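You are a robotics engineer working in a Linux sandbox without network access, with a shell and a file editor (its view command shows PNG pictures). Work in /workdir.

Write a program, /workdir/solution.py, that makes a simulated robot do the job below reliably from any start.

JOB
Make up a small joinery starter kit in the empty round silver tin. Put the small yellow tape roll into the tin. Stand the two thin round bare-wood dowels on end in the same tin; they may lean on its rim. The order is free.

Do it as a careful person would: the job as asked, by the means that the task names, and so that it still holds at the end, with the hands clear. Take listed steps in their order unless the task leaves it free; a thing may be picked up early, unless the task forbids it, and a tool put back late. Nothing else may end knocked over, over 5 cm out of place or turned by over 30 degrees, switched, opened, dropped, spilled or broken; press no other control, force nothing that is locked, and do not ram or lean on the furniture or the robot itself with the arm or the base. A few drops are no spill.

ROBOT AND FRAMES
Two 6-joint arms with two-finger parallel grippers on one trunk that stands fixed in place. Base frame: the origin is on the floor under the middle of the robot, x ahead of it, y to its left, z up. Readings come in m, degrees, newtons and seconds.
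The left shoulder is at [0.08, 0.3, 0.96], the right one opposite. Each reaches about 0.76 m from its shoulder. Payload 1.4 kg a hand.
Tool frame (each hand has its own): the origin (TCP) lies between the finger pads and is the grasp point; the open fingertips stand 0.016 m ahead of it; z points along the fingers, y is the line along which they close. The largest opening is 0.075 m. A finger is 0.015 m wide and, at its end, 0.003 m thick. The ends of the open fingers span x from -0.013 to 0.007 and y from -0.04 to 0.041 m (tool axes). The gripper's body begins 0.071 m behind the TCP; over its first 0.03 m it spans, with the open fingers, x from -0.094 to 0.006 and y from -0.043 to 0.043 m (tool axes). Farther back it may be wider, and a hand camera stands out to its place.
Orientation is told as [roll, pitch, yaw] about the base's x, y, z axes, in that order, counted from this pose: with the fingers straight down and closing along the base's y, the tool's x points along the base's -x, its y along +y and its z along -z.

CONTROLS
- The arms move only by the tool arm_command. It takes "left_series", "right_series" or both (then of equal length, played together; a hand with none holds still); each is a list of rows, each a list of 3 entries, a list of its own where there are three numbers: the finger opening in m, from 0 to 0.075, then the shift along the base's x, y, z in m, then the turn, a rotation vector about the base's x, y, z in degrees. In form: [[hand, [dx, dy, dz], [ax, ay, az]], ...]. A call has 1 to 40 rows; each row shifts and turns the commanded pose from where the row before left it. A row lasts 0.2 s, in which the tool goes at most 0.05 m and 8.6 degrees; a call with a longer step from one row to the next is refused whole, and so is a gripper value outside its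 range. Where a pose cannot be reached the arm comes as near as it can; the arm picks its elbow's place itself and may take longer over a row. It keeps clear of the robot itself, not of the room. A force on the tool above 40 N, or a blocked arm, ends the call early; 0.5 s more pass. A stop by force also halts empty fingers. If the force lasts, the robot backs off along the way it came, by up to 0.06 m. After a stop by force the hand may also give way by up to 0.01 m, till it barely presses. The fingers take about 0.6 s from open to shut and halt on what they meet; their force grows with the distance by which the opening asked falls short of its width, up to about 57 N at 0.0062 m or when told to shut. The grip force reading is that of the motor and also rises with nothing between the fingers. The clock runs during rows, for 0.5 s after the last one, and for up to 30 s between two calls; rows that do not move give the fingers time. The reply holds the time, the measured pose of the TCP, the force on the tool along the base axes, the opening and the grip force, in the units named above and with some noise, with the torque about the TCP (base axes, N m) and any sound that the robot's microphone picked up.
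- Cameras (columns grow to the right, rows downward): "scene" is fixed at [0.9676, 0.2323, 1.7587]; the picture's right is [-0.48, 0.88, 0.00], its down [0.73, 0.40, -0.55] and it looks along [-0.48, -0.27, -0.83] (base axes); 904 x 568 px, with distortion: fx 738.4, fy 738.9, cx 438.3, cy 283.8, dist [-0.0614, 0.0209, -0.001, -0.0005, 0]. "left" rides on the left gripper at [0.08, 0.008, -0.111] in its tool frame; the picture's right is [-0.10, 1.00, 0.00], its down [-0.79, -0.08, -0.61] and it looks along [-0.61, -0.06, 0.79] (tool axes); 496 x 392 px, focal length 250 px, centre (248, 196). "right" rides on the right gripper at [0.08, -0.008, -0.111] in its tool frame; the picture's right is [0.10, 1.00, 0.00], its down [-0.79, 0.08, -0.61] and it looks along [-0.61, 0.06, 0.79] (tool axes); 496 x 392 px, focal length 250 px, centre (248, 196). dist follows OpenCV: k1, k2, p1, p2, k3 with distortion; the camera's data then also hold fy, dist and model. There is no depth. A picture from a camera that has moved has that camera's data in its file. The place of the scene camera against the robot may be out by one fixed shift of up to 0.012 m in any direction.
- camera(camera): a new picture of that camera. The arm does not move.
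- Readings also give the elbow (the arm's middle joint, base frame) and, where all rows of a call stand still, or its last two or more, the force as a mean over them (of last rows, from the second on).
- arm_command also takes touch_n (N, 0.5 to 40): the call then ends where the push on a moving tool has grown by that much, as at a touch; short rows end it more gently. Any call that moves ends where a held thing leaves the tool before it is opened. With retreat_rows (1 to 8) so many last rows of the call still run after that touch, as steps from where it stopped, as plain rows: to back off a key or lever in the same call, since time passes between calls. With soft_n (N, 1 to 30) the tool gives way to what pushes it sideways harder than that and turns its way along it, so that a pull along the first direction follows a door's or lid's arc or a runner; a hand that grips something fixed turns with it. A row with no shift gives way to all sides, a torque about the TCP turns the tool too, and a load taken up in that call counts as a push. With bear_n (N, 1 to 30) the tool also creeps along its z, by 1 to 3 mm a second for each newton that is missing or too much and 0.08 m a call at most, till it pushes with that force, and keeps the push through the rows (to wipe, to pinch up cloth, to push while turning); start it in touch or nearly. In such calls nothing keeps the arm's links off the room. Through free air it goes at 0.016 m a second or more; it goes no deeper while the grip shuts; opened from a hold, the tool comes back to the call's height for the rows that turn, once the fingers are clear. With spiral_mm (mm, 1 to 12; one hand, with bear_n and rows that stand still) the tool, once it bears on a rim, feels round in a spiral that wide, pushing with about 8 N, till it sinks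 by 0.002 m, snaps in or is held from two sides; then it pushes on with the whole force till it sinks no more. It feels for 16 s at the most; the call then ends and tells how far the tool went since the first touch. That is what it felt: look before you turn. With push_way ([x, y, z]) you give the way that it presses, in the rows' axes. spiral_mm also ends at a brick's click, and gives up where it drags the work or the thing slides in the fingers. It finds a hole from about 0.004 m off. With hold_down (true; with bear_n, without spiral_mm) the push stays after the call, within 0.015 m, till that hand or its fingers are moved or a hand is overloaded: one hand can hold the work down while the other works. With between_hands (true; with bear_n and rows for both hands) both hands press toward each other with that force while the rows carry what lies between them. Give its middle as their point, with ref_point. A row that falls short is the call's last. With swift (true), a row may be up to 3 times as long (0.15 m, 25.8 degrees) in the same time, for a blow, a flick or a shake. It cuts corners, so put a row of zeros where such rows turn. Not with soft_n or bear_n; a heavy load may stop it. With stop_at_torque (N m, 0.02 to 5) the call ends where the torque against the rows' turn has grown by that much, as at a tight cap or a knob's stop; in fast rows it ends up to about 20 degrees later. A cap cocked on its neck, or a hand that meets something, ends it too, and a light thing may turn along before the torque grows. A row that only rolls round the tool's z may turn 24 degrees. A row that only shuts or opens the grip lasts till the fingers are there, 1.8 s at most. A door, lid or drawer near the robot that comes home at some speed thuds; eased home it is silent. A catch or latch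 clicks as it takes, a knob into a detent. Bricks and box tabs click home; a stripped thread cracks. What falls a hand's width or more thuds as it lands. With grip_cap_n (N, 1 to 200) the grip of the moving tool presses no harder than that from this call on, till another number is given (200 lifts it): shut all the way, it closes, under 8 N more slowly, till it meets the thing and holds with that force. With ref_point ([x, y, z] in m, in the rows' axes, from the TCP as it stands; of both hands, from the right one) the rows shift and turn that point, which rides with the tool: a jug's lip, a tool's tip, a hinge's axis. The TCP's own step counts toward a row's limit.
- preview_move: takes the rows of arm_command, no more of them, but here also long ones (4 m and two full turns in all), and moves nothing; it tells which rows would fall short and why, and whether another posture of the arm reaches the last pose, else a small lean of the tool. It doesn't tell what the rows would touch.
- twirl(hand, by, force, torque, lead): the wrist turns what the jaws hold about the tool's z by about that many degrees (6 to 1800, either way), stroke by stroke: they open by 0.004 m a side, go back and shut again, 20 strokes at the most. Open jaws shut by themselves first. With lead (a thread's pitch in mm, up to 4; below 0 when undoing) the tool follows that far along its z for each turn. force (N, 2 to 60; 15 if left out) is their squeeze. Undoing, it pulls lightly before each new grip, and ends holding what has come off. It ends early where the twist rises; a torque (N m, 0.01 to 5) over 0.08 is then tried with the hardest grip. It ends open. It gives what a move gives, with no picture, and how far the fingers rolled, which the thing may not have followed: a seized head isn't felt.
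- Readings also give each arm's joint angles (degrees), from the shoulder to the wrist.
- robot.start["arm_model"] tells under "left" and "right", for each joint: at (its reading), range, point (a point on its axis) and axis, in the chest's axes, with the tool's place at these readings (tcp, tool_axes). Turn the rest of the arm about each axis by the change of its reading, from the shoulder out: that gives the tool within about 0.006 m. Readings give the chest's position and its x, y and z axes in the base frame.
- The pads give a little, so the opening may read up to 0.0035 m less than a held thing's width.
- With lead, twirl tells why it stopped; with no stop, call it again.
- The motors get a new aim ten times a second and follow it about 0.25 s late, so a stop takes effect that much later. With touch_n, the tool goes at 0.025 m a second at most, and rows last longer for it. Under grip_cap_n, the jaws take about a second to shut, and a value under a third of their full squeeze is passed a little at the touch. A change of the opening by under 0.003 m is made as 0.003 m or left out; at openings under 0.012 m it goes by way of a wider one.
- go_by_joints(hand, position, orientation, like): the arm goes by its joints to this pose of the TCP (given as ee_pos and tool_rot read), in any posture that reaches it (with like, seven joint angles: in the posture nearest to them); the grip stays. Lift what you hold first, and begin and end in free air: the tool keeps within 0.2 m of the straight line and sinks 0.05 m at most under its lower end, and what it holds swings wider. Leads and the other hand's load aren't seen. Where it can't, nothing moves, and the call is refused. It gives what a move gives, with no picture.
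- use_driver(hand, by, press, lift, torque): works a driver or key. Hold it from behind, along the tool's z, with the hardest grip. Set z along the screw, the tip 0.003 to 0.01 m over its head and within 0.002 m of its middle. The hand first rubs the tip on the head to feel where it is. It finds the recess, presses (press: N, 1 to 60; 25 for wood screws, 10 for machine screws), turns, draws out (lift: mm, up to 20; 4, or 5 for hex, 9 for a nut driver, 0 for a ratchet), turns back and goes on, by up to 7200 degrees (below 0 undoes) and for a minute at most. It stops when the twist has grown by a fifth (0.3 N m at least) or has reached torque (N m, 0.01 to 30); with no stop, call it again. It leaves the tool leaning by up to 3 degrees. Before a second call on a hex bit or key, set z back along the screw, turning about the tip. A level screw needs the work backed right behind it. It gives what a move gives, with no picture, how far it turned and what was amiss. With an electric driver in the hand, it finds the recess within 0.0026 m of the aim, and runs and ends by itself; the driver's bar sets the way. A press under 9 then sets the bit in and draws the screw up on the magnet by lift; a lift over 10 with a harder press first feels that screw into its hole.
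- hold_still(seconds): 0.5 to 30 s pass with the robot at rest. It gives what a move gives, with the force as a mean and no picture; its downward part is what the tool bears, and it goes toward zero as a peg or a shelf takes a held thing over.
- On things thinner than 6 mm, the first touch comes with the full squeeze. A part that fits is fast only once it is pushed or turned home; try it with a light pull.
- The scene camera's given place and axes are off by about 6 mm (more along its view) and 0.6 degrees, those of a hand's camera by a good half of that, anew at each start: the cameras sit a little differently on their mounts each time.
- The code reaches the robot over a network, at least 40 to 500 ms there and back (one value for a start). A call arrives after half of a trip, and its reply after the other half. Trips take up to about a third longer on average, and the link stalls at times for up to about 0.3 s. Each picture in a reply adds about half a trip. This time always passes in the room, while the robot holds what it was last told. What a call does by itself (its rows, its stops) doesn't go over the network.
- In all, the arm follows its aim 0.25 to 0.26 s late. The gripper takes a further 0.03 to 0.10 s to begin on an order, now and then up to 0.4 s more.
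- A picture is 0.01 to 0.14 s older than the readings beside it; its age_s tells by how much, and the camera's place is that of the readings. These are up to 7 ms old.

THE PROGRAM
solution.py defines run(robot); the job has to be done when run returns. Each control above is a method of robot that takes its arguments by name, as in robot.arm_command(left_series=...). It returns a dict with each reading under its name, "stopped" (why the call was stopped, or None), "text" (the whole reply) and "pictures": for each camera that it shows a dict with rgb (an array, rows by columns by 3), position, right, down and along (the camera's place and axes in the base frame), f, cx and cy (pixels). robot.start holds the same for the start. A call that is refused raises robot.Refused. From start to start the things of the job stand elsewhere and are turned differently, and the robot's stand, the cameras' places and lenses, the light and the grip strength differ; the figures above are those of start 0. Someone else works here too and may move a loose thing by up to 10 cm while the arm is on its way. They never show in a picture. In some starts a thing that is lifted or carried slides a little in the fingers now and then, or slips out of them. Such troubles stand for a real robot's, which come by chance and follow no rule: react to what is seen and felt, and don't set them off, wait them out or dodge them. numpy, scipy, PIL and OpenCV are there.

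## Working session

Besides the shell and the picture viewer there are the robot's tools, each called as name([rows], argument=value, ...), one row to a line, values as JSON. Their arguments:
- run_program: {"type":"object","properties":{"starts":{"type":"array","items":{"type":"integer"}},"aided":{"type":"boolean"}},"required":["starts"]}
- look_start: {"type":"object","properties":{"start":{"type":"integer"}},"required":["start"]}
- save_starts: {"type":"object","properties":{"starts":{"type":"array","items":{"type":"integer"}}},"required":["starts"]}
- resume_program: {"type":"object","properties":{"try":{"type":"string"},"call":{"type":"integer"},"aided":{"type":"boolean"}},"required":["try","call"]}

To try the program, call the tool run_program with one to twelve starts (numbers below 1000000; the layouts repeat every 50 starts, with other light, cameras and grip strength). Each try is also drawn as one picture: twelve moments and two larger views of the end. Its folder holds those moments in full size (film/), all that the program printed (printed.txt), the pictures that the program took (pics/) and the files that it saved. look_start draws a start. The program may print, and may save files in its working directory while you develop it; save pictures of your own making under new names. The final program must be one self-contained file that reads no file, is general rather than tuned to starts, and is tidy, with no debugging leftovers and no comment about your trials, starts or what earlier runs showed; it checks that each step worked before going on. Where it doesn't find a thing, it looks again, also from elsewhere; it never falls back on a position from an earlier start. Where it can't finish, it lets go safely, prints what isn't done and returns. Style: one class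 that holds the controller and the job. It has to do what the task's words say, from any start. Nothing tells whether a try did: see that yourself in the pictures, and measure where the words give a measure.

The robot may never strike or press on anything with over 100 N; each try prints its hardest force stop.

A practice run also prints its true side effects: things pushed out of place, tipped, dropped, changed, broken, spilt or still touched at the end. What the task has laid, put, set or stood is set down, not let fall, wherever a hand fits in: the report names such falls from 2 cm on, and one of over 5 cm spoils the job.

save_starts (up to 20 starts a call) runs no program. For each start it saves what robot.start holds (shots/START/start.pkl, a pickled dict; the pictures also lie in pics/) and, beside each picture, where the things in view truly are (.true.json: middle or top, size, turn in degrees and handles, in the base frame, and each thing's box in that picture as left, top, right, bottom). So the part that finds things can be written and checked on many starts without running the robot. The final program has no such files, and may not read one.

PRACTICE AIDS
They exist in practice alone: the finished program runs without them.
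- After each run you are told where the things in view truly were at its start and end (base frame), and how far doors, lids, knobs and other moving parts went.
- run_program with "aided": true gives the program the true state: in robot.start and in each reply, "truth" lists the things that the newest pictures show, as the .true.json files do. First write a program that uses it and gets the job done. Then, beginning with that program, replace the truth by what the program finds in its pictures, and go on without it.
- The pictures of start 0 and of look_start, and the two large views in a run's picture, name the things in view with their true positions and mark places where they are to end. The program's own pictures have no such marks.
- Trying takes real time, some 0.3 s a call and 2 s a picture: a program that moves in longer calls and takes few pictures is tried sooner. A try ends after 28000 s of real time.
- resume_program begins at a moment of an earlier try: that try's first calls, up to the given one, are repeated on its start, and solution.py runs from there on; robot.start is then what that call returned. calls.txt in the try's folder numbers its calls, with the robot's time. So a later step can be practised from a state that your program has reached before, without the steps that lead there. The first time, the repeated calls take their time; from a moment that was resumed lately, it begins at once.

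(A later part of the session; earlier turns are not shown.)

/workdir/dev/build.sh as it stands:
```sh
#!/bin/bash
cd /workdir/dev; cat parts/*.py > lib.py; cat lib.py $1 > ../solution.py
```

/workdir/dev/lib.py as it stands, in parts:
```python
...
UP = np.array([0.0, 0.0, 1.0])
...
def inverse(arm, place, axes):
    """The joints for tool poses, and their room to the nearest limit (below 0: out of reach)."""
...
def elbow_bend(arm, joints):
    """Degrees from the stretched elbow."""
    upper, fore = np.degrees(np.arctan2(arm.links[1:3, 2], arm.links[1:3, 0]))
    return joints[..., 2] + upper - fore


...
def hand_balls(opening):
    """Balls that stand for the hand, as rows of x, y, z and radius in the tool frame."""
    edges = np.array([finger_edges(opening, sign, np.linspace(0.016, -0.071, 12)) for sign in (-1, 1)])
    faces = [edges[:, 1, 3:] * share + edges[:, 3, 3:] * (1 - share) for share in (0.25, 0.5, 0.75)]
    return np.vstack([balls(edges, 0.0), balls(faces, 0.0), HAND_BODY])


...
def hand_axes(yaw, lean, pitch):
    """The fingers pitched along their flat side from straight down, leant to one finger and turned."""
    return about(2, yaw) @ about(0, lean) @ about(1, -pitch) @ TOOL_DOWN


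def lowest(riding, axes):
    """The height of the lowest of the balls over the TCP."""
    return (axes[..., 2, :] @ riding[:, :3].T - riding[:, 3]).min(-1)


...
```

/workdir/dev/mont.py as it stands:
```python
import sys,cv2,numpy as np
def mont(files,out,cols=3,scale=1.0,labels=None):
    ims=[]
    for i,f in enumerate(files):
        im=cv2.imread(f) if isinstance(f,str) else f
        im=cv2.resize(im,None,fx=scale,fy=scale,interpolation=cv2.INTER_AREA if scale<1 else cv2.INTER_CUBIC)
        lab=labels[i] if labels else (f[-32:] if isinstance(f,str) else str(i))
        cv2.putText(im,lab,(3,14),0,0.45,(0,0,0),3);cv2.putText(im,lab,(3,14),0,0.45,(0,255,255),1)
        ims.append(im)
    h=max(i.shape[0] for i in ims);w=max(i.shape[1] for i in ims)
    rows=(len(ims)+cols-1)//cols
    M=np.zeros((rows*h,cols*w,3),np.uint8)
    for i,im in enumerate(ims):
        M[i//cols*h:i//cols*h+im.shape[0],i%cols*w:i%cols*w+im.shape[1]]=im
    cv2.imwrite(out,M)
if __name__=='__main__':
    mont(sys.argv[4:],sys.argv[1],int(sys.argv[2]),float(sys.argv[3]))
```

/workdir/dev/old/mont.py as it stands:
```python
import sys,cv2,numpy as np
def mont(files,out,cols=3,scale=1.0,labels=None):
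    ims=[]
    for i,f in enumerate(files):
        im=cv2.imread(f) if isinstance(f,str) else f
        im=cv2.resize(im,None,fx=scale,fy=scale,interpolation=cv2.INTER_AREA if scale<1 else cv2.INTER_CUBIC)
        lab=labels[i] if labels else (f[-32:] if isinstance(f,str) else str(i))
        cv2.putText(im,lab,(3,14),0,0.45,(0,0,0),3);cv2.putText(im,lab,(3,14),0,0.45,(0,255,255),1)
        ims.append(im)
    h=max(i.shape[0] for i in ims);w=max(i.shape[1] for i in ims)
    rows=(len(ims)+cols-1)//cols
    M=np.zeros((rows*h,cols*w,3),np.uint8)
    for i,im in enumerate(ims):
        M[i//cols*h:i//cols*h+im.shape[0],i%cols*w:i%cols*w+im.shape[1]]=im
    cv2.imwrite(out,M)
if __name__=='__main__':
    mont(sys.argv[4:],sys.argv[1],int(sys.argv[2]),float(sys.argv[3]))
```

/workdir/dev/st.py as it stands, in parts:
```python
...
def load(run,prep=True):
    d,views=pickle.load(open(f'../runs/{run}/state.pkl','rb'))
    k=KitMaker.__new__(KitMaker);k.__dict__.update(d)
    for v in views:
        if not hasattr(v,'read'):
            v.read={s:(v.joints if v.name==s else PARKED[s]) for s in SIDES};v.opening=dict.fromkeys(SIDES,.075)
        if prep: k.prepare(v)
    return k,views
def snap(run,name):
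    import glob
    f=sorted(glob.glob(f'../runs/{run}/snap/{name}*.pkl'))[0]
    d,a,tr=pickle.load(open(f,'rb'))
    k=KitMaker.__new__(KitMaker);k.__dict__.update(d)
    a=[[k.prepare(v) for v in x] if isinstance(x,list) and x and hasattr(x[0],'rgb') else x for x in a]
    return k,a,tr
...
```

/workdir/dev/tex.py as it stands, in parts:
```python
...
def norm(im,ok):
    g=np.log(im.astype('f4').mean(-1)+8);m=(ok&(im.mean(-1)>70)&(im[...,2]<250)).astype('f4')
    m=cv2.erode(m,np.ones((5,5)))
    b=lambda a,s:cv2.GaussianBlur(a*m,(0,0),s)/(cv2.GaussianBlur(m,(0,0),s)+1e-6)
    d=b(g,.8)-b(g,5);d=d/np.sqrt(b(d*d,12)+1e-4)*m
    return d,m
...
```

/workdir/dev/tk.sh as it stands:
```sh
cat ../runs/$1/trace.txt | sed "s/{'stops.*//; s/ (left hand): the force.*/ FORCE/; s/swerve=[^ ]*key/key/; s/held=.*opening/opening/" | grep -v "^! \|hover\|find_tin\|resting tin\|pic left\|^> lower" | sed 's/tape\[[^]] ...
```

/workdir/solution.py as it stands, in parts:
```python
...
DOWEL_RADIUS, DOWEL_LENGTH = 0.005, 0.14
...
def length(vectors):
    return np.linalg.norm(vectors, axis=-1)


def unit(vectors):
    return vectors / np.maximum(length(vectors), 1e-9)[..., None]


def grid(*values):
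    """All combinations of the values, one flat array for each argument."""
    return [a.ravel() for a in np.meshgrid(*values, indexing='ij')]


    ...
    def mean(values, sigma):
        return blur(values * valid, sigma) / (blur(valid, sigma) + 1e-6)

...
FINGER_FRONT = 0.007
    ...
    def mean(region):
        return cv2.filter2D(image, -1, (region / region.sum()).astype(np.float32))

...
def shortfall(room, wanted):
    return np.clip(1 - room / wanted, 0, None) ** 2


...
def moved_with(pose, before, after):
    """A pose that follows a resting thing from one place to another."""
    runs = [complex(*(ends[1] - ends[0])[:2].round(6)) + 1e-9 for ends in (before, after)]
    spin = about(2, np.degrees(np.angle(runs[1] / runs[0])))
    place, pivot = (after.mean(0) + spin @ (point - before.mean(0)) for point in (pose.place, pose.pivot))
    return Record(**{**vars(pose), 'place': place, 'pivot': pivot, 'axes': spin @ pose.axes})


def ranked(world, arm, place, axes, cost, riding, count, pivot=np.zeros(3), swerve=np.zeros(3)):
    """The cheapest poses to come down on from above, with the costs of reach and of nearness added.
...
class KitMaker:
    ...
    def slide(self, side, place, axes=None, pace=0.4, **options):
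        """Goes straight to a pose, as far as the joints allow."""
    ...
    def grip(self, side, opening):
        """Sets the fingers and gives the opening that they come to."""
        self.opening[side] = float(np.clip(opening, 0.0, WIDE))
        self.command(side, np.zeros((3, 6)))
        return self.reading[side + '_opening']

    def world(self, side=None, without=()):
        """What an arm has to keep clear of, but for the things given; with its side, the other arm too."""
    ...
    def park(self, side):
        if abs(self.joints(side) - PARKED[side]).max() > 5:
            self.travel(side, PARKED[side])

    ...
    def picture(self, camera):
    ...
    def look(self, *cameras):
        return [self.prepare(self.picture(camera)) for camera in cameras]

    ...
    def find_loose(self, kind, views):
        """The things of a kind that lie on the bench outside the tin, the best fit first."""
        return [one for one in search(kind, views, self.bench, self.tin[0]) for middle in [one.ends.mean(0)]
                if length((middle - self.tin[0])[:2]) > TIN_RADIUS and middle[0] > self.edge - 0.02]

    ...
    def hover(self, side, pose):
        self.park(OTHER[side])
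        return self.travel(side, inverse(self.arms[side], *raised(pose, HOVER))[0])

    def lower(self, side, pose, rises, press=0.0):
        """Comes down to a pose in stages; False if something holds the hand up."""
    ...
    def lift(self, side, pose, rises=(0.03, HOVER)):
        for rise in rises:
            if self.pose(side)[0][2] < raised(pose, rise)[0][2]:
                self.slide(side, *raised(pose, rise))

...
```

```bash
cd /workdir; ls shots | tr '\n' ' '; ls runs | tail -30; cat dev/t37.py; cat dev/sub.py
```

```text
0 1 10 11 12 13 14 15 16 17 18 19 2 3 4 5 6 7 8 9 014_start16
014_start18
014_start19
014_start53
014_start55
014_start6
014_start67
015_start105
015_start51
015_start52
015_start53
015_start54
015_start55
015_start57
015_start58
016_start20
016_start21
016_start22
016_start23
016_start24
016_start25
016_start26
016_start27
016_start28
016_start29
017_start25
018_start25
019_start25
020_start25
021_start25
from st import *
k,a,tr=snap('017_start25','327_plan');k.misses=[]
ends=k.loose['dowel'][0];arm=k.arms['left']
for dx in (-.08,-.06,-.04,-.02,0,.02,.035,.05):
  for g in k.grasps('left','dowel',ends+[dx,0,0],ends)[:2]:
    b=[inverse(arm,*raised(g,r))[0][2]+76.2 for r in (0,.03,HOVER)]
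    print(dx,round(g.cost,1),np.array(g.key),'skew',round((g.opening-.03)/.0003),'lean',np.degrees(np.arcsin(g.axes[2,1])).round(),'bend',np.round(b),g.tilt.any(),round(g.sink,4))
def sub(p,pairs):
    s=open(p).read()
    for a,b in pairs:
        assert s.count(a)==1,(p,a,s.count(a))
        s=s.replace(a,b)
    open(p,'w').write(s)
def between(p,a,b,new):
    s=open(p).read();i=s.index(a);j=s.index(b,i)
    open(p,'w').write(s[:i]+new+s[j:])
```

```bash
cd /workdir/dev; cat st.py; cat > t39.py <<'E'
from st import *
k,a,tr=snap('017_start25','327_plan');k.misses=[]
ends=k.loose['dowel'][0];arm=k.arms['left']
print(ends,arm.base,arm.links,arm.tool,k.bench,k.edge,k.tin)
rs=np.arange(0.45,0.8,0.001)
hand=hand_balls(0.03)
for pitch in range(0,62,4):
    axes=hand_axes(np.array(0.),np.array(0.),np.array(float(pitch)))
    tip=np.array([0.007,0,0.016])
    place=np.stack([arm.base[0]+rs,arm.base[1]+0*rs,k.bench+0*rs],-1)-axes@tip
    j,room=inverse(arm,place,np.broadcast_to(axes,(len(rs),3,3)))
    j2,room2=inverse(arm,place+0.02*UP,np.broadcast_to(axes,(len(rs),3,3)))
    print(pitch,'r tip',rs[room>2].max().round(3),rs[room2>2].max().round(3),'bend25',rs[(room>2)&(elbow_bend(arm,j)>25)].max().round(3),'body',(place[0,2]+lowest(hand[hand[:,2]<-.03],axes)-k.bench).round(3))
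E
OMP_NUM_THREADS=1 python3 t39.py; python3 - <<'E'
import json,glob
for s in range(20):
    t=json.load(open(glob.glob(f'/workdir/shots/{s}/pics/*scene.true.json')[0]))
    if s==0: print(t)
E
```

```text
from lib import *
import pickle,time
from mont import mont
np.set_printoptions(precision=3,suppress=True,linewidth=170)
def load(run,prep=True):
    d,views=pickle.load(open(f'../runs/{run}/state.pkl','rb'))
    k=KitMaker.__new__(KitMaker);k.__dict__.update(d)
    for v in views:
        if not hasattr(v,'read'):
            v.read={s:(v.joints if v.name==s else PARKED[s]) for s in SIDES};v.opening=dict.fromkeys(SIDES,.075)
        if prep: k.prepare(v)
    return k,views
def snap(run,name):
    import glob
    f=sorted(glob.glob(f'../runs/{run}/snap/{name}*.pkl'))[0]
    d,a,tr=pickle.load(open(f,'rb'))
    k=KitMaker.__new__(KitMaker);k.__dict__.update(d)
    a=[[k.prepare(v) for v in x] if isinstance(x,list) and x and hasattr(x[0],'rgb') else x for x in a]
    return k,a,tr
def crop(v,c3,rad=0.1,n=320,draw=(),img=None):
    c=project(v,c3); r=rad*v.focal[0]/length(v.place-c3); s=n/2/r
    M=np.array([[s,0,n/2-c[0]*s],[0,s,n/2-c[1]*s]])
    im=cv2.warpAffine(v.rgb[...,::-1].copy() if img is None else img,M,(n,n),flags=cv2.INTER_CUBIC)
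    for pts,col in draw:
        for p in project(v,pts)@M[:,:2].T+M[:,2]: cv2.circle(im,tuple(int(x) for x in p.round()),1,col,-1)
    return im
def seeing(views,c3): return [v for v in views if visible(v,c3[None])[0]]
[[0.719 0.19  0.887]
 [0.73  0.33  0.887]] [0.07  0.299 0.956] [[ 0.02   0.     0.   ]
 [ 0.     0.     0.264]
 [ 0.245 -0.     0.06 ]
 [ 0.074  0.     0.   ]] [ 0.166  0.    -0.044] 0.8822770794272916 0.5099999999999951 [[ 0.663 -0.076  0.882]
 [ 0.663 -0.076  0.957]]
{'time_s': 0.0, 'things': [{'name': 'insulating tape', 'centre': [0.711, -0.218, 0.889], 'size': [0.062, 0.062, 0.019], 'yaw': -136.0, 'tilt': 0, 'foot_top_z': [0.88, 0.899], 'box': [207, 333, 259, 382]}, {'name': 'scrap tin', 'centre': [0.71, -0.065, 0.918], 'size': [0.092, 0.09, 0.075], 'yaw': 69.0, 'tilt': 0, 'foot_top_z': [0.88, 0.955], 'box': [286, 352, 366, 445]}, {'name': 'beech dowel', 'centre': [0.582, 0.242, 0.885], 'size': [0.14, 0.01, 0.01], 'yaw': 21.0, 'tilt': 0, 'foot_top_z': [0.88, 0.89], 'box': [594, 386, 606, 496]}, {'name': 'beech dowel', 'centre': [0.593, 0.095, 0.885], 'size': [0.14, 0.01, 0.01], 'yaw': 166.0, 'tilt': 0, 'foot_top_z': [0.88, 0.89], 'box': [449, 354, 528, 435]}, {'name': 'pencil', 'centre': [0.595, -0.45, 0.884], 'size': [0.172, 0.008, 0.008], 'yaw': -90.0, 'tilt': 0, 'foot_top_z': [0.88, 0.888], 'box': [112, 205, 205, 254]}, {'name': 'blast gate', 'centre': [0.569, 0.53, 0.64], 'handles': [[0.537, 0.53, 0.64]], 'moves': 'slides', 'axis': [-1.0, 0.0, 0.0], 'now': 0.0, 'shut_open': [0.0, 0.07]}]}Traceback (most recent call last):
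  File "/workdir/dev/t39.py", line 13, in <module>
    print(pitch,'r tip',rs[room>2].max().round(3),rs[room2>2].max().round(3),'bend25',rs[(room>2)&(elbow_bend(arm,j)>25)].max().round(3),'body',(place[0,2]+lowest(hand[hand[:,2]<-.03],axes)-k.bench).round(3))
                        ~~~~~~~~~~~~~~^^
    return umr_maximum(a, axis, None, out, keepdims, initial, where)
ValueError: zero-size array to reduction operation maximum which has no identity
```

```bash
cd /workdir/dev; sed -i 's/\.max()\.round(3)/.max(initial=0).round(3)/g' t39.py; OMP_NUM_THREADS=1 python3 t39.py; cat > t40.py <<'E'
import json,glob,numpy as np
for s in range(20):
    t=json.load(open(glob.glob(f'/workdir/shots/{s}/pics/*scene.true.json')[0]))
    out=[]
    for th in t['things']:
        if 'dowel' in th['name']:
            c=np.array(th['centre'][:2]);sh=min([np.array([.08,.3]),np.array([.08,-.3])],key=lambda p:np.linalg.norm(c-p));d=c-sh
            ang=(th['yaw']-np.degrees(np.arctan2(d[1],d[0]))+90)%180-90
            out.append('r %.3f ang %3.0f (%.2f %.2f)'%(np.linalg.norm(d),abs(ang),*c))
    print(s,out)
E
python3 t40.py
```

```text
[[0.719 0.19  0.887]
 [0.73  0.33  0.887]] [0.07  0.299 0.956] [[ 0.02   0.     0.   ]
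 [ 0.     0.     0.264]
 [ 0.245 -0.     0.06 ]
 [ 0.074  0.     0.   ]] [ 0.166  0.    -0.044] 0.8822770794272916 0.5099999999999951 [[ 0.663 -0.076  0.882]
 [ 0.663 -0.076  0.957]]
0 r tip 0.0 0.0 bend25 0.0 body 0.047
4 r tip 0.464 0.452 bend25 0.455 body 0.047
8 r tip 0.482 0.473 bend25 0.473 body 0.047
12 r tip 0.5 0.492 bend25 0.491 body 0.046
16 r tip 0.518 0.51 bend25 0.509 body 0.046
20 r tip 0.537 0.529 bend25 0.528 body 0.045
24 r tip 0.557 0.549 bend25 0.548 body 0.043
28 r tip 0.576 0.568 bend25 0.567 body 0.042
32 r tip 0.595 0.588 bend25 0.586 body 0.04
36 r tip 0.615 0.607 bend25 0.606 body 0.038
40 r tip 0.634 0.627 bend25 0.625 body 0.035
44 r tip 0.652 0.646 bend25 0.643 body 0.024
48 r tip 0.67 0.664 bend25 0.661 body 0.014
52 r tip 0.687 0.682 bend25 0.679 body 0.003
56 r tip 0.704 0.699 bend25 0.695 body -0.008
60 r tip 0.719 0.714 bend25 0.71 body -0.019
0 ['r 0.505 ang  28 (0.58 0.24)', 'r 0.552 ang   8 (0.59 0.10)']
1 ['r 0.507 ang  71 (0.59 0.27)', 'r 0.344 ang  87 (0.40 0.18)']
2 ['r 0.330 ang  55 (0.40 0.24)', 'r 0.497 ang  64 (0.56 0.18)']
3 ['r 0.546 ang  26 (0.61 0.19)', 'r 0.670 ang  40 (0.68 0.01)']
4 ['r 0.506 ang  59 (0.58 0.27)', 'r 0.570 ang  83 (0.59 0.06)']
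5 ['r 0.569 ang   6 (0.65 0.23)', 'r 0.491 ang  48 (0.52 0.07)']
6 ['r 0.395 ang   3 (0.46 0.20)', 'r 0.425 ang  24 (0.47 0.13)']
7 ['r 0.388 ang  52 (0.43 0.14)', 'r 0.547 ang  30 (0.58 0.07)']
8 ['r 0.475 ang  56 (0.55 0.37)', 'r 0.564 ang  54 (0.61 0.11)']
9 ['r 0.415 ang  63 (0.49 0.38)', 'r 0.494 ang  43 (0.55 0.14)']
10 ['r 0.423 ang  62 (0.49 0.20)', 'r 0.546 ang  84 (0.59 0.12)']
11 ['r 0.466 ang  29 (0.53 0.18)', 'r 0.429 ang  64 (0.46 0.10)']
12 ['r 0.375 ang  40 (0.45 0.27)', 'r 0.526 ang  71 (0.58 0.14)']
13 ['r 0.350 ang  60 (0.43 0.26)', 'r 0.438 ang  35 (0.46 0.08)']
14 ['r 0.433 ang  43 (0.51 0.25)', 'r 0.466 ang  20 (0.52 0.16)']
15 ['r 0.488 ang  79 (0.57 0.30)', 'r 0.495 ang  22 (0.55 0.15)']
16 ['r 0.500 ang  75 (0.58 0.34)', 'r 0.494 ang  14 (0.55 0.15)']
17 ['r 0.457 ang  20 (0.53 0.22)', 'r 0.513 ang  21 (0.57 0.14)']
18 ['r 0.462 ang  45 (0.53 0.18)', 'r 0.522 ang  32 (0.56 0.10)']
19 ['r 0.445 ang  20 (0.52 0.23)', 'r 0.472 ang   9 (0.51 0.11)']
```

```bash
cd /workdir/dev; OMP_NUM_THREADS=1 python3 t37.py; cat > test2.py <<'E'
RESUME = '/workdir/runs/017_start25/snap/327_plan.pkl'
def rakes(world, arm, ends):
    middle, outward = ends.mean(0), unit(np.cross(ends[1] - ends[0], UP))
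    outward = outward * np.sign(outward @ (middle - arm.base))
    pitch, beyond = grid(np.arange(20.0, 53, 2), np.arange(0.008, 0.027, 0.003))
    axes = hand_axes(np.full_like(pitch, np.degrees(np.arctan2(outward[1], outward[0]))), 0 * pitch, pitch)
    place = middle - DOWEL_RADIUS * UP + beyond[:, None] * outward - axes @ [FINGER_FRONT, 0.0, 0.016]
    out = ranked(world, arm, place, axes, pitch / 10 + 12 * shortfall(beyond, 0.025), hand_balls(0.05), 100)
    for one in out:
        one.stroke, one.key = -0.06 * outward, (pitch[one.index], beyond[one.index])
    return out
def TEST(k):
    k.misses = []
    ends = k.loose['dowel'][0]
    for n in range(3):
        g = rakes(k.world(without=[k.loose['dowel'][0]]), k.arms['left'], ends)[0]
        print(g.key, g.cost)
        k.grip('left', 0.05)
        k.hover('left', g)
        print(k.lower('left', g, [0.03], 0.002)); k.picture('left')
        for share in (0.33, 0.66, 1):
            k.slide('left', g.place + share * g.stroke - 0.002 * UP, g.axes, pace=0.15); k.picture('left')
        k.lift('left', moved_with(g, ends, ends + g.stroke))
        k.park('left')
        views = k.look('scene')
        ends = min(k.find_loose('dowel', views), key=lambda one: length(one.ends.mean(0) - ends.mean(0))).ends
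        print(ends)
E
./build.sh dev_run.py; cat test2.py >> ../solution.py
```

```text
-0.08 4.8 [ 0.    16.     0.115] skew 0 lean 21.0 bend [30. 33. 35.] True 0.0036
-0.08 4.9 [ 0.    16.     0.105] skew 0 lean 21.0 bend [30. 33. 35.] True 0.0036
-0.06 6.1 [ 0.    40.     0.115] skew 12 lean -21.0 bend [34. 37. 39.] True 0.0042
-0.06 6.2 [ 0.    32.     0.115] skew 12 lean -21.0 bend [30. 33. 35.] True 0.0042
-0.04 8.3 [ 0.    40.     0.115] skew 24 lean -21.0 bend [36. 39. 41.] True 0.0049
-0.04 8.3 [ 0.    40.     0.115] skew 24 lean 21.0 bend [35. 38. 41.] True 0.0049
-0.02 10.0 [ 0.    48.     0.115] skew 24 lean -21.0 bend [30. 34. 37.] True 0.0049
-0.02 10.3 [ 0.    48.     0.126] skew 24 lean -21.0 bend [31. 35. 38.] True 0.0049
0 13.3 [ 0.    48.     0.115] skew 36 lean -21.0 bend [32. 36. 39.] True 0.0055
0 13.4 [ 0.    48.     0.115] skew 36 lean 21.0 bend [32. 35. 39.] True 0.0055
0.02 19.8 [ 0.    48.     0.115] skew 48 lean 21.0 bend [27. 31. 35.] True 0.0062
0.02 19.9 [ 0.    48.     0.115] skew 48 lean -21.0 bend [27. 31. 35.] True 0.0062
0.035 36.4 [ 0.    48.     0.105] skew 60 lean 21.0 bend [17. 23. 29.] True 0.0068
0.035 36.7 [ 0.    48.     0.115] skew 60 lean 21.0 bend [17. 23. 29.] True 0.0068
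```

resume_program(try="017_start25", call=327, aided=true)

```text
start 25: the program ran to its end; ended at 1032 s after 46 calls; force stops 0; side effects: none; picture: runs/022_start25/film.png
truly, at the start (base frame, m): insulating tape middle [0.604, -0.259, 0.889], turned -135.0 degrees; scrap tin middle [0.67, -0.075, 0.918], turned 173.0 degrees; beech dowel middle [0.735, 0.261, 0.885], turned 86.0 degrees; beech dowel middle [0.571, 0.107, 0.885], turned -77.0 degrees; pencil middle [0.595, -0.45, 0.884], turned -90.0 degrees; blast gate middle [0.569, 0.53, 0.64], slid to 0.0 (shut 0.0, open 0.07)
truly, at the end (base frame, m): insulating tape middle [0.672, -0.073, 0.893], turned -164.0 degrees; scrap tin middle [0.672, -0.074, 0.918], turned 179.0 degrees; beech dowel middle [0.602, 0.27, 0.885], turned 85.0 degrees; beech dowel middle [0.69, -0.052, 0.944], turned -129.0 degrees
truly, parts that move: blast gate slides from 0 (shut) to 70 (open) mm: 0 at the start, 0 to 0 on the way, 0 at the end; sanding disc turns from 0 (shut) to 360 (open) degrees: 0 at the start, 0 to 0 on the way, 0 at the end; fence lock turns from 0 (shut) to 90 (open) degrees: 0 at the start, 0 to 0 on the way, 0 at the end; sander fence slides from 0 (shut) to 60 (open) mm: 0 at the start, 0 to 0 on the way, 0 at the end
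(np.float64(50.0), np.float64(0.019999999999999997)) 8.524866105241765
True
[[0.671 0.192 0.887]
 [0.681 0.332 0.887]]
(np.float64(42.0), np.float64(0.022999999999999996)) 4.839131910938067
True
[[0.632 0.194 0.887]
 [0.644 0.334 0.887]]
(np.float64(34.0), np.float64(0.022999999999999996)) 4.032357242007948
True
[[0.587 0.198 0.887]
 [0.6   0.338 0.887]]
cpu 4 in True standing 1
```

```bash
cd /workdir/dev; ./tk.sh 022_start25 | head -80; python3 - <<'E'
import glob,cv2
from mont import mont
fs=sorted(glob.glob('../runs/022_start25/pics/*left.png'))
print(fs)
mont([cv2.convertScaleAbs(cv2.imread(f)[60:300,90:410],alpha=1.5) for f in fs[-12:-4]],'m.png',4,1.2)
E
```

```text
  #1 t920 l 3 [0.1744, 0.5471, 1.0487] F [0.2, 3.2, 1.8] op 0.0497 0.1  
  #2 t927 l 33 [0.7406, 0.2587, 1.021] F [-16.3, 1.6, -4.0] op 0.0497 0.1  
  #3 t930 l 10 [0.7422, 0.2572, 0.9509] F [-17.4, 1.2, -3.0] op 0.0497 0.0  
  settled [0.1, -2.0, 1.7] [-0.1 -0.  -0.3]
  #4 t934 l 20 [0.7433, 0.2611, 0.9202] F [0.3, -0.1, 0.8] op 0.0497 0.0  
< lower #4 True cpu 0.0
  #6 t944 l 40 [0.7325, 0.2603, 0.9218] F [9.9, -0.3, 1.0] op 0.0497 0.1  
  #7 t946 l 10 [0.7268, 0.2607, 0.9231] F [9.8, -0.9, 1.7] op 0.0497 0.2  
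  #9 t949 l 10 [0.7077, 0.2619, 0.9234] F [13.5, -0.7, 0.8] op 0.0497 0.1  
  #11 t952 l 9 [0.6872, 0.2621, 0.9227] F [6.7, 0.1, 1.0] op 0.0497 0.1  
  #13 t954 l 4 [0.6817, 0.2642, 0.9423] F [6.6, -0.5, -1.2] op 0.0497 0.1  
  #14 t956 l 9 [0.6787, 0.2629, 1.0087] F [5.4, -0.3, -0.7] op 0.0497 0.1  
  #15 t963 l 29 [0.1759, 0.549, 1.0486] F [0.7, 0.8, 1.7] op 0.0497 0.1  
  #16 pic scene   dowel[0.685,0.264,0.885] t150 
    search dowel [('[0.676,0.262,0.887]', 0.95)]
  #17 t965 l 3 [0.1759, 0.5489, 1.0485] F [0.6, 1.2, 1.1] op 0.0497 0.1  
  #18 t972 l 31 [0.6995, 0.2602, 1.0174] F [-8.3, 1.0, -2.4] op 0.0497 0.1  
  #19 t975 l 9 [0.7004, 0.26, 0.9487] F [-14.4, 1.8, -3.3] op 0.0497 0.1  
  settled [-0.3, -0.7, 1.6] [ 0.  -0.1 -0. ]
  #20 t977 l 9 [0.7018, 0.2594, 0.9164] F [-4.7, -0.2, 0.7] op 0.0497 0.0  
< lower #20 True cpu 0.0
  #22 t982 l 17 [0.6851, 0.2625, 0.916] F [7.3, -0.6, 1.6] op 0.0497 0.0  
  #24 t984 l 8 [0.6666, 0.2628, 0.92] F [7.5, -0.6, 0.6] op 0.0497 0.1  
  #26 t987 l 9 [0.6467, 0.2648, 0.9202] F [7.9, -0.3, 0.8] op 0.0497 0.0  
  #28 t988 l 4 [0.6389, 0.2654, 0.9409] F [6.2, 0.6, -0.3] op 0.0497 0.1  
  #29 t991 l 9 [0.6381, 0.2657, 1.0087] F [4.1, 0.3, -0.1] op 0.0497 0.2  
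  #30 t997 l 27 [0.1764, 0.5487, 1.0478] F [1.0, 2.1, 1.7] op 0.0497 0.0  
  #31 pic scene   dowel[0.647,0.267,0.885] t11 
    search dowel [('[0.638,0.264,0.887]', 0.94)]
  #32 t1000 l 3 [0.1764, 0.5486, 1.0477] F [0.9, 1.9, 1.5] op 0.0497 0.1  
  #33 t1006 l 29 [0.6666, 0.2612, 1.0154] F [-11.4, 1.8, -4.4] op 0.0497 0.0  
  #34 t1009 l 9 [0.6656, 0.2639, 0.9465] F [3.2, -0.7, 1.6] op 0.0497 0.0  
  settled [-0.9, 1.7, 2.0] [ 0.1 -0.1 -0. ]
  #35 t1011 l 9 [0.6667, 0.26, 0.9155] F [-4.8, 0.1, 0.4] op 0.0497 0.2  
< lower #35 True cpu 0.0
  #37 t1016 l 17 [0.6507, 0.2639, 0.9133] F [8.8, -1.5, 0.7] op 0.0497 0.0  
  #39 t1018 l 8 [0.6324, 0.2651, 0.9173] F [5.1, 0.1, 0.4] op 0.0497 0.2  
  #41 t1021 l 9 [0.6137, 0.2662, 0.9171] F [2.8, 0.4, 0.7] op 0.0497 0.4  
  #43 t1023 l 4 [0.6023, 0.2672, 0.9362] F [9.7, -1.2, 0.3] op 0.0497 0.0  
  #44 t1025 l 10 [0.6054, 0.2671, 1.0113] F [-2.4, -1.0, -3.2] op 0.0497 0.0  
  #45 t1031 l 26 [0.1754, 0.548, 1.0478] F [1.2, -1.8, -1.0] op 0.0497 0.0  
  #46 pic scene   dowel[0.602,0.27,0.885] t140 
    search dowel [('[0.593,0.268,0.887]', 0.92)]
['../runs/022_start25/pics/381_left.png', '../runs/022_start25/pics/384_left.png', '../runs/022_start25/pics/386_left.png', '../runs/022_start25/pics/388_left.png', '../runs/022_start25/pics/397_left.png', '../runs/022_start25/pics/399_left.png', '../runs/022_start25/pics/401_left.png', '../runs/022_start25/pics/403_left.png', '../runs/022_start25/pics/412_left.png', '../runs/022_start25/pics/414_left.png', '../runs/022_start25/pics/416_left.png', '../runs/022_start25/pics/418_left.png']
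```

View /workdir/dev/m.png

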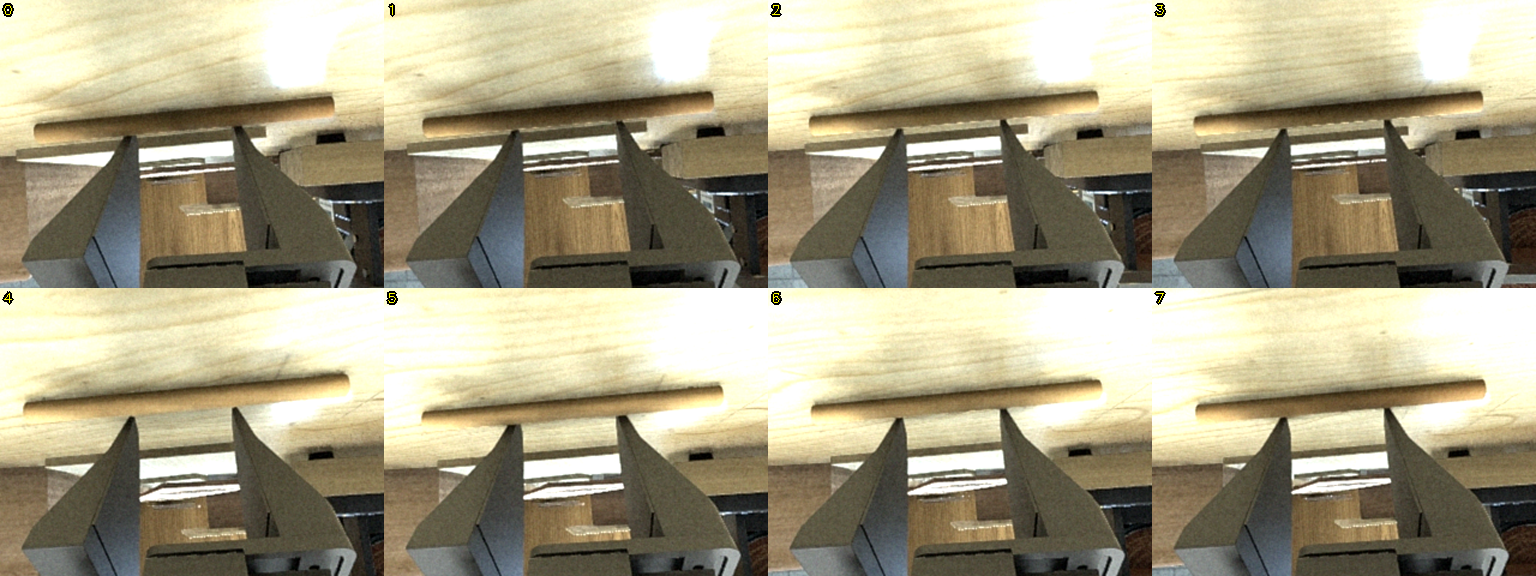

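```bash
cd /workdir/dev; cat t38.py; ls ../runs/016_start20 ../runs/015_start51; for r in ../runs/01[345]_*; do [ -f $r/trace.txt ] && grep -h -B0 "^< plan\|^< take\|^> take" $r/trace.txt | sed 's/held=\[[^]]*\][^]]*\]\]//g; s/swerve=\[[^]]*\],//g' | awk -v r=$(basename $r) '/^< plan/{p=$4} /^> take/{k=$5} /^< take/{if(k=="dowel")print r,$4,p}' | cut -c1-190; done
```

```text
from st import *
import glob,os,sys
out=[]
for f in sorted(glob.glob('/workdir/runs/01[345]_*/snap/*_plan.pkl')):
    d,a,tr=pickle.load(open(f,'rb'))
    if a[0]!='dowel': continue
    k=KitMaker.__new__(KitMaker);k.__dict__.update(d);k.misses=[]
    r=min(length((a[1].mean(0)-arm.base)[:2]) for arm in k.arms.values())
    if r<.55 or any(abs(o[0]-r)<.002 for o in out): continue
    ends=[e for e in k.loose['dowel'] if np.allclose(e,a[1])][0]
    p=k.plan('dowel',ends);g=p.grasp;arm=k.arms[p.side]
    al=unit(ends[1]-ends[0]);y=unit(g.axes[:,1]*[1,1,0])
    out.append((r,'%s r %.3f cost %.1f %s key %s lean %.0f skew %.0f bend %s'%(f[16:30],r,g.cost,'aside' if p.aside else 'direct',np.array(g.key),np.degrees(np.arcsin(g.axes[2,1])),np.degrees(np.arcsin(abs(al@y))),np.round([inverse(arm,*raised(g,x))[0][2]+76.2 for x in (0,.03,HOVER)]))))
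for o in sorted(out): print(o[1])
../runs/015_start51:
calls.txt
film
film.png
pics
printed.txt
snap
solution.py
trace.txt
views.pkl

../runs/016_start20:
calls.txt
film
film.png
pics
printed.txt
solution.py
013_start0 False R(cost=10.3,side=right,grasp=R(cost=5.178,key=[180,40,0.126],),aside=None)
013_start0 True R(cost=6.088,side=right,grasp=R(cost=5.253,key=[0,0,0.115],),aside=None)
013_start0 True R(cost=7.154,side=left,grasp=R(cost=2.472,key=[0,24,0.115],),aside=None)
013_start10 True R(cost=2.882,side=right,grasp=R(cost=2.578,key=[180,40,0.126],),aside=None)
013_start10 True R(cost=3.497,side=left,grasp=R(cost=2.722,key=[0,8,0.115],),aside=None)
013_start11 False R(cost=1.958,side=left,grasp=R(cost=1.338,key=[0,24,0.126],),aside=None)
013_start11 True R(cost=1.169,side=left,grasp=R(cost=0.3467,key=[180,24,0.115],),aside=None)
013_start11 True R(cost=1.146,side=left,grasp=R(cost=0.2725,key=[180,24,0.115],),aside=None)
013_start12 True R(cost=0.9011,side=left,grasp=R(cost=0.6118,key=[0,8,0.115],),aside=None)
013_start12 True R(cost=3.574,side=left,grasp=R(cost=2.493,key=[0,8,0.115],),aside=None)
013_start13 False R(cost=1.072,side=left,grasp=R(cost=0.74,key=[180,24,0.126],),aside=None)
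013_start13 True R(cost=1.119,side=left,grasp=R(cost=0.6398,key=[180,32,0.115],),aside=None)
013_start13 True R(cost=1.233,side=left,grasp=R(cost=0.2725,key=[180,24,0.115],),aside=None)
013_start14 True R(cost=1.079,side=left,grasp=R(cost=0.74,key=[180,24,0.126],),aside=None)
013_start14 False R(cost=1.799,side=left,grasp=R(cost=0.2725,key=[180,24,0.115],),aside=None)
013_start14 True R(cost=1.551,side=left,grasp=R(cost=0.2725,key=[180,24,0.115],),aside=None)
014_start15 True R(cost=1.469,side=left,grasp=R(cost=0.8194,key=[180,24,0.115],),aside=None)
014_start15 True R(cost=1.965,side=left,grasp=R(cost=1.671,key=[0,0,0.115],),aside=None)
014_start16 True R(cost=1.866,side=left,grasp=R(cost=1.577,key=[0,0,0.115],),aside=None)
014_start16 True R(cost=2.709,side=left,grasp=R(cost=0.6398,key=[180,32,0.115],),aside=None)
014_start18 True R(cost=1.47,side=left,grasp=R(cost=1.107,key=[180,32,0.126],),aside=None)
014_start18 False R(cost=3.04,side=left,grasp=R(cost=0.6398,key=[180,32,0.115],),aside=None)
014_start18 True R(cost=3.113,side=left,grasp=R(cost=0.6398,key=[180,32,0.115],),aside=None)
014_start19 True R(cost=0.9953,side=left,grasp=R(cost=0.5684,key=[0,16,0.115],),aside=None)
014_start19 True R(cost=3.388,side=left,grasp=R(cost=0.74,key=[180,24,0.126],),aside=None)
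014_start53 False R(cost=4.123,side=right,grasp=R(cost=2.975,key=[180,40,0.126],),aside=None)
014_start53 False R(cost=4.004,side=right,grasp=R(cost=2.86,key=[180,40,0.126],),aside=None)
014_start53 False R(cost=4.962,side=right,grasp=R(cost=3.43,key=[180,48,0.115],),aside=None)
014_start53 False R(cost=4.321,side=right,grasp=R(cost=3.124,key=[180,40,0.126],),aside=None)
014_start53 False R(cost=5.011,side=right,grasp=R(cost=3.856,key=[180,40,0.126],),aside=None)
014_start53 False R(cost=4.592,side=right,grasp=R(cost=3.489,key=[180,40,0.126],),aside=None)
014_start55 True R(cost=1.883,side=left,grasp=R(cost=1.107,key=[180,32,0.126],),aside=None)
014_start55 True R(cost=3.457,side=left,grasp=R(cost=2.744,key=[0,-8,0.115],),aside=None)
014_start6 True R(cost=1.182,side=left,grasp=R(cost=0.6398,key=[180,32,0.115],),aside=None)
014_start6 True R(cost=1.418,side=left,grasp=R(cost=0.2751,key=[180,24,0.115],),aside=None)
014_start67 True R(cost=2.844,side=left,grasp=R(cost=1.107,key=[180,32,0.126],),aside=None)
014_start67 True R(cost=4.944,side=left,grasp=R(cost=1.107,key=[180,32,0.126],),aside=None)
015_start105 True R(cost=1.686,side=left,grasp=R(cost=1.287,key=[0,16,0.115],),aside=None)
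015_start105 True R(cost=3.781,side=left,grasp=R(cost=1.107,key=[180,32,0.126],),aside=None)
015_start51 True R(cost=0.8203,side=left,grasp=R(cost=0.5315,key=[0,8,0.115],),aside=None)
015_start51 True R(cost=1.704,side=left,grasp=R(cost=1.385,key=[0,0,0.115],),aside=None)
015_start52 True R(cost=1.454,side=left,grasp=R(cost=1.164,key=[0,-8,0.115],),aside=None)
015_start52 True R(cost=1.908,side=left,grasp=R(cost=1.124,key=[0,-8,0.115],),aside=None)
015_start53 True R(cost=4.077,side=right,grasp=R(cost=2.975,key=[180,40,0.126],),aside=None)
015_start53 True R(cost=12.69,side=left,grasp=R(cost=0.7864,key=[180,24,0.115],),aside=R(cost=1.312,swerve=[0.0,0.0,0.0]))
015_start53 True R(cost=2.795,side=left,grasp=R(cost=1.695,key=[0,-8,0.115],),aside=None)
015_start54 True R(cost=2.394,side=right,grasp=R(cost=2.085,key=[180,40,0.115],),aside=None)
015_start54 True R(cost=3.587,side=right,grasp=R(cost=2.101,key=[180,40,0.115],),aside=None)
015_start55 True R(cost=2.082,side=left,grasp=R(cost=1.181,key=[180,32,0.126],),aside=None)
015_start55 True R(cost=3.087,side=left,grasp=R(cost=2.514,key=[0,-8,0.115],),aside=None)
015_start57 True R(cost=2.053,side=left,grasp=R(cost=1.272,key=[180,24,0.126],),aside=None)
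015_start57 True R(cost=4.4,side=left,grasp=R(cost=1.282,key=[180,24,0.126],),aside=None)
015_start58 True R(cost=1.392,side=left,grasp=R(cost=1.07,key=[180,32,0.115],),aside=None)
015_start58 True R(cost=4.227,side=left,grasp=R(cost=2.755,key=[180,40,0.126],),aside=None)
```

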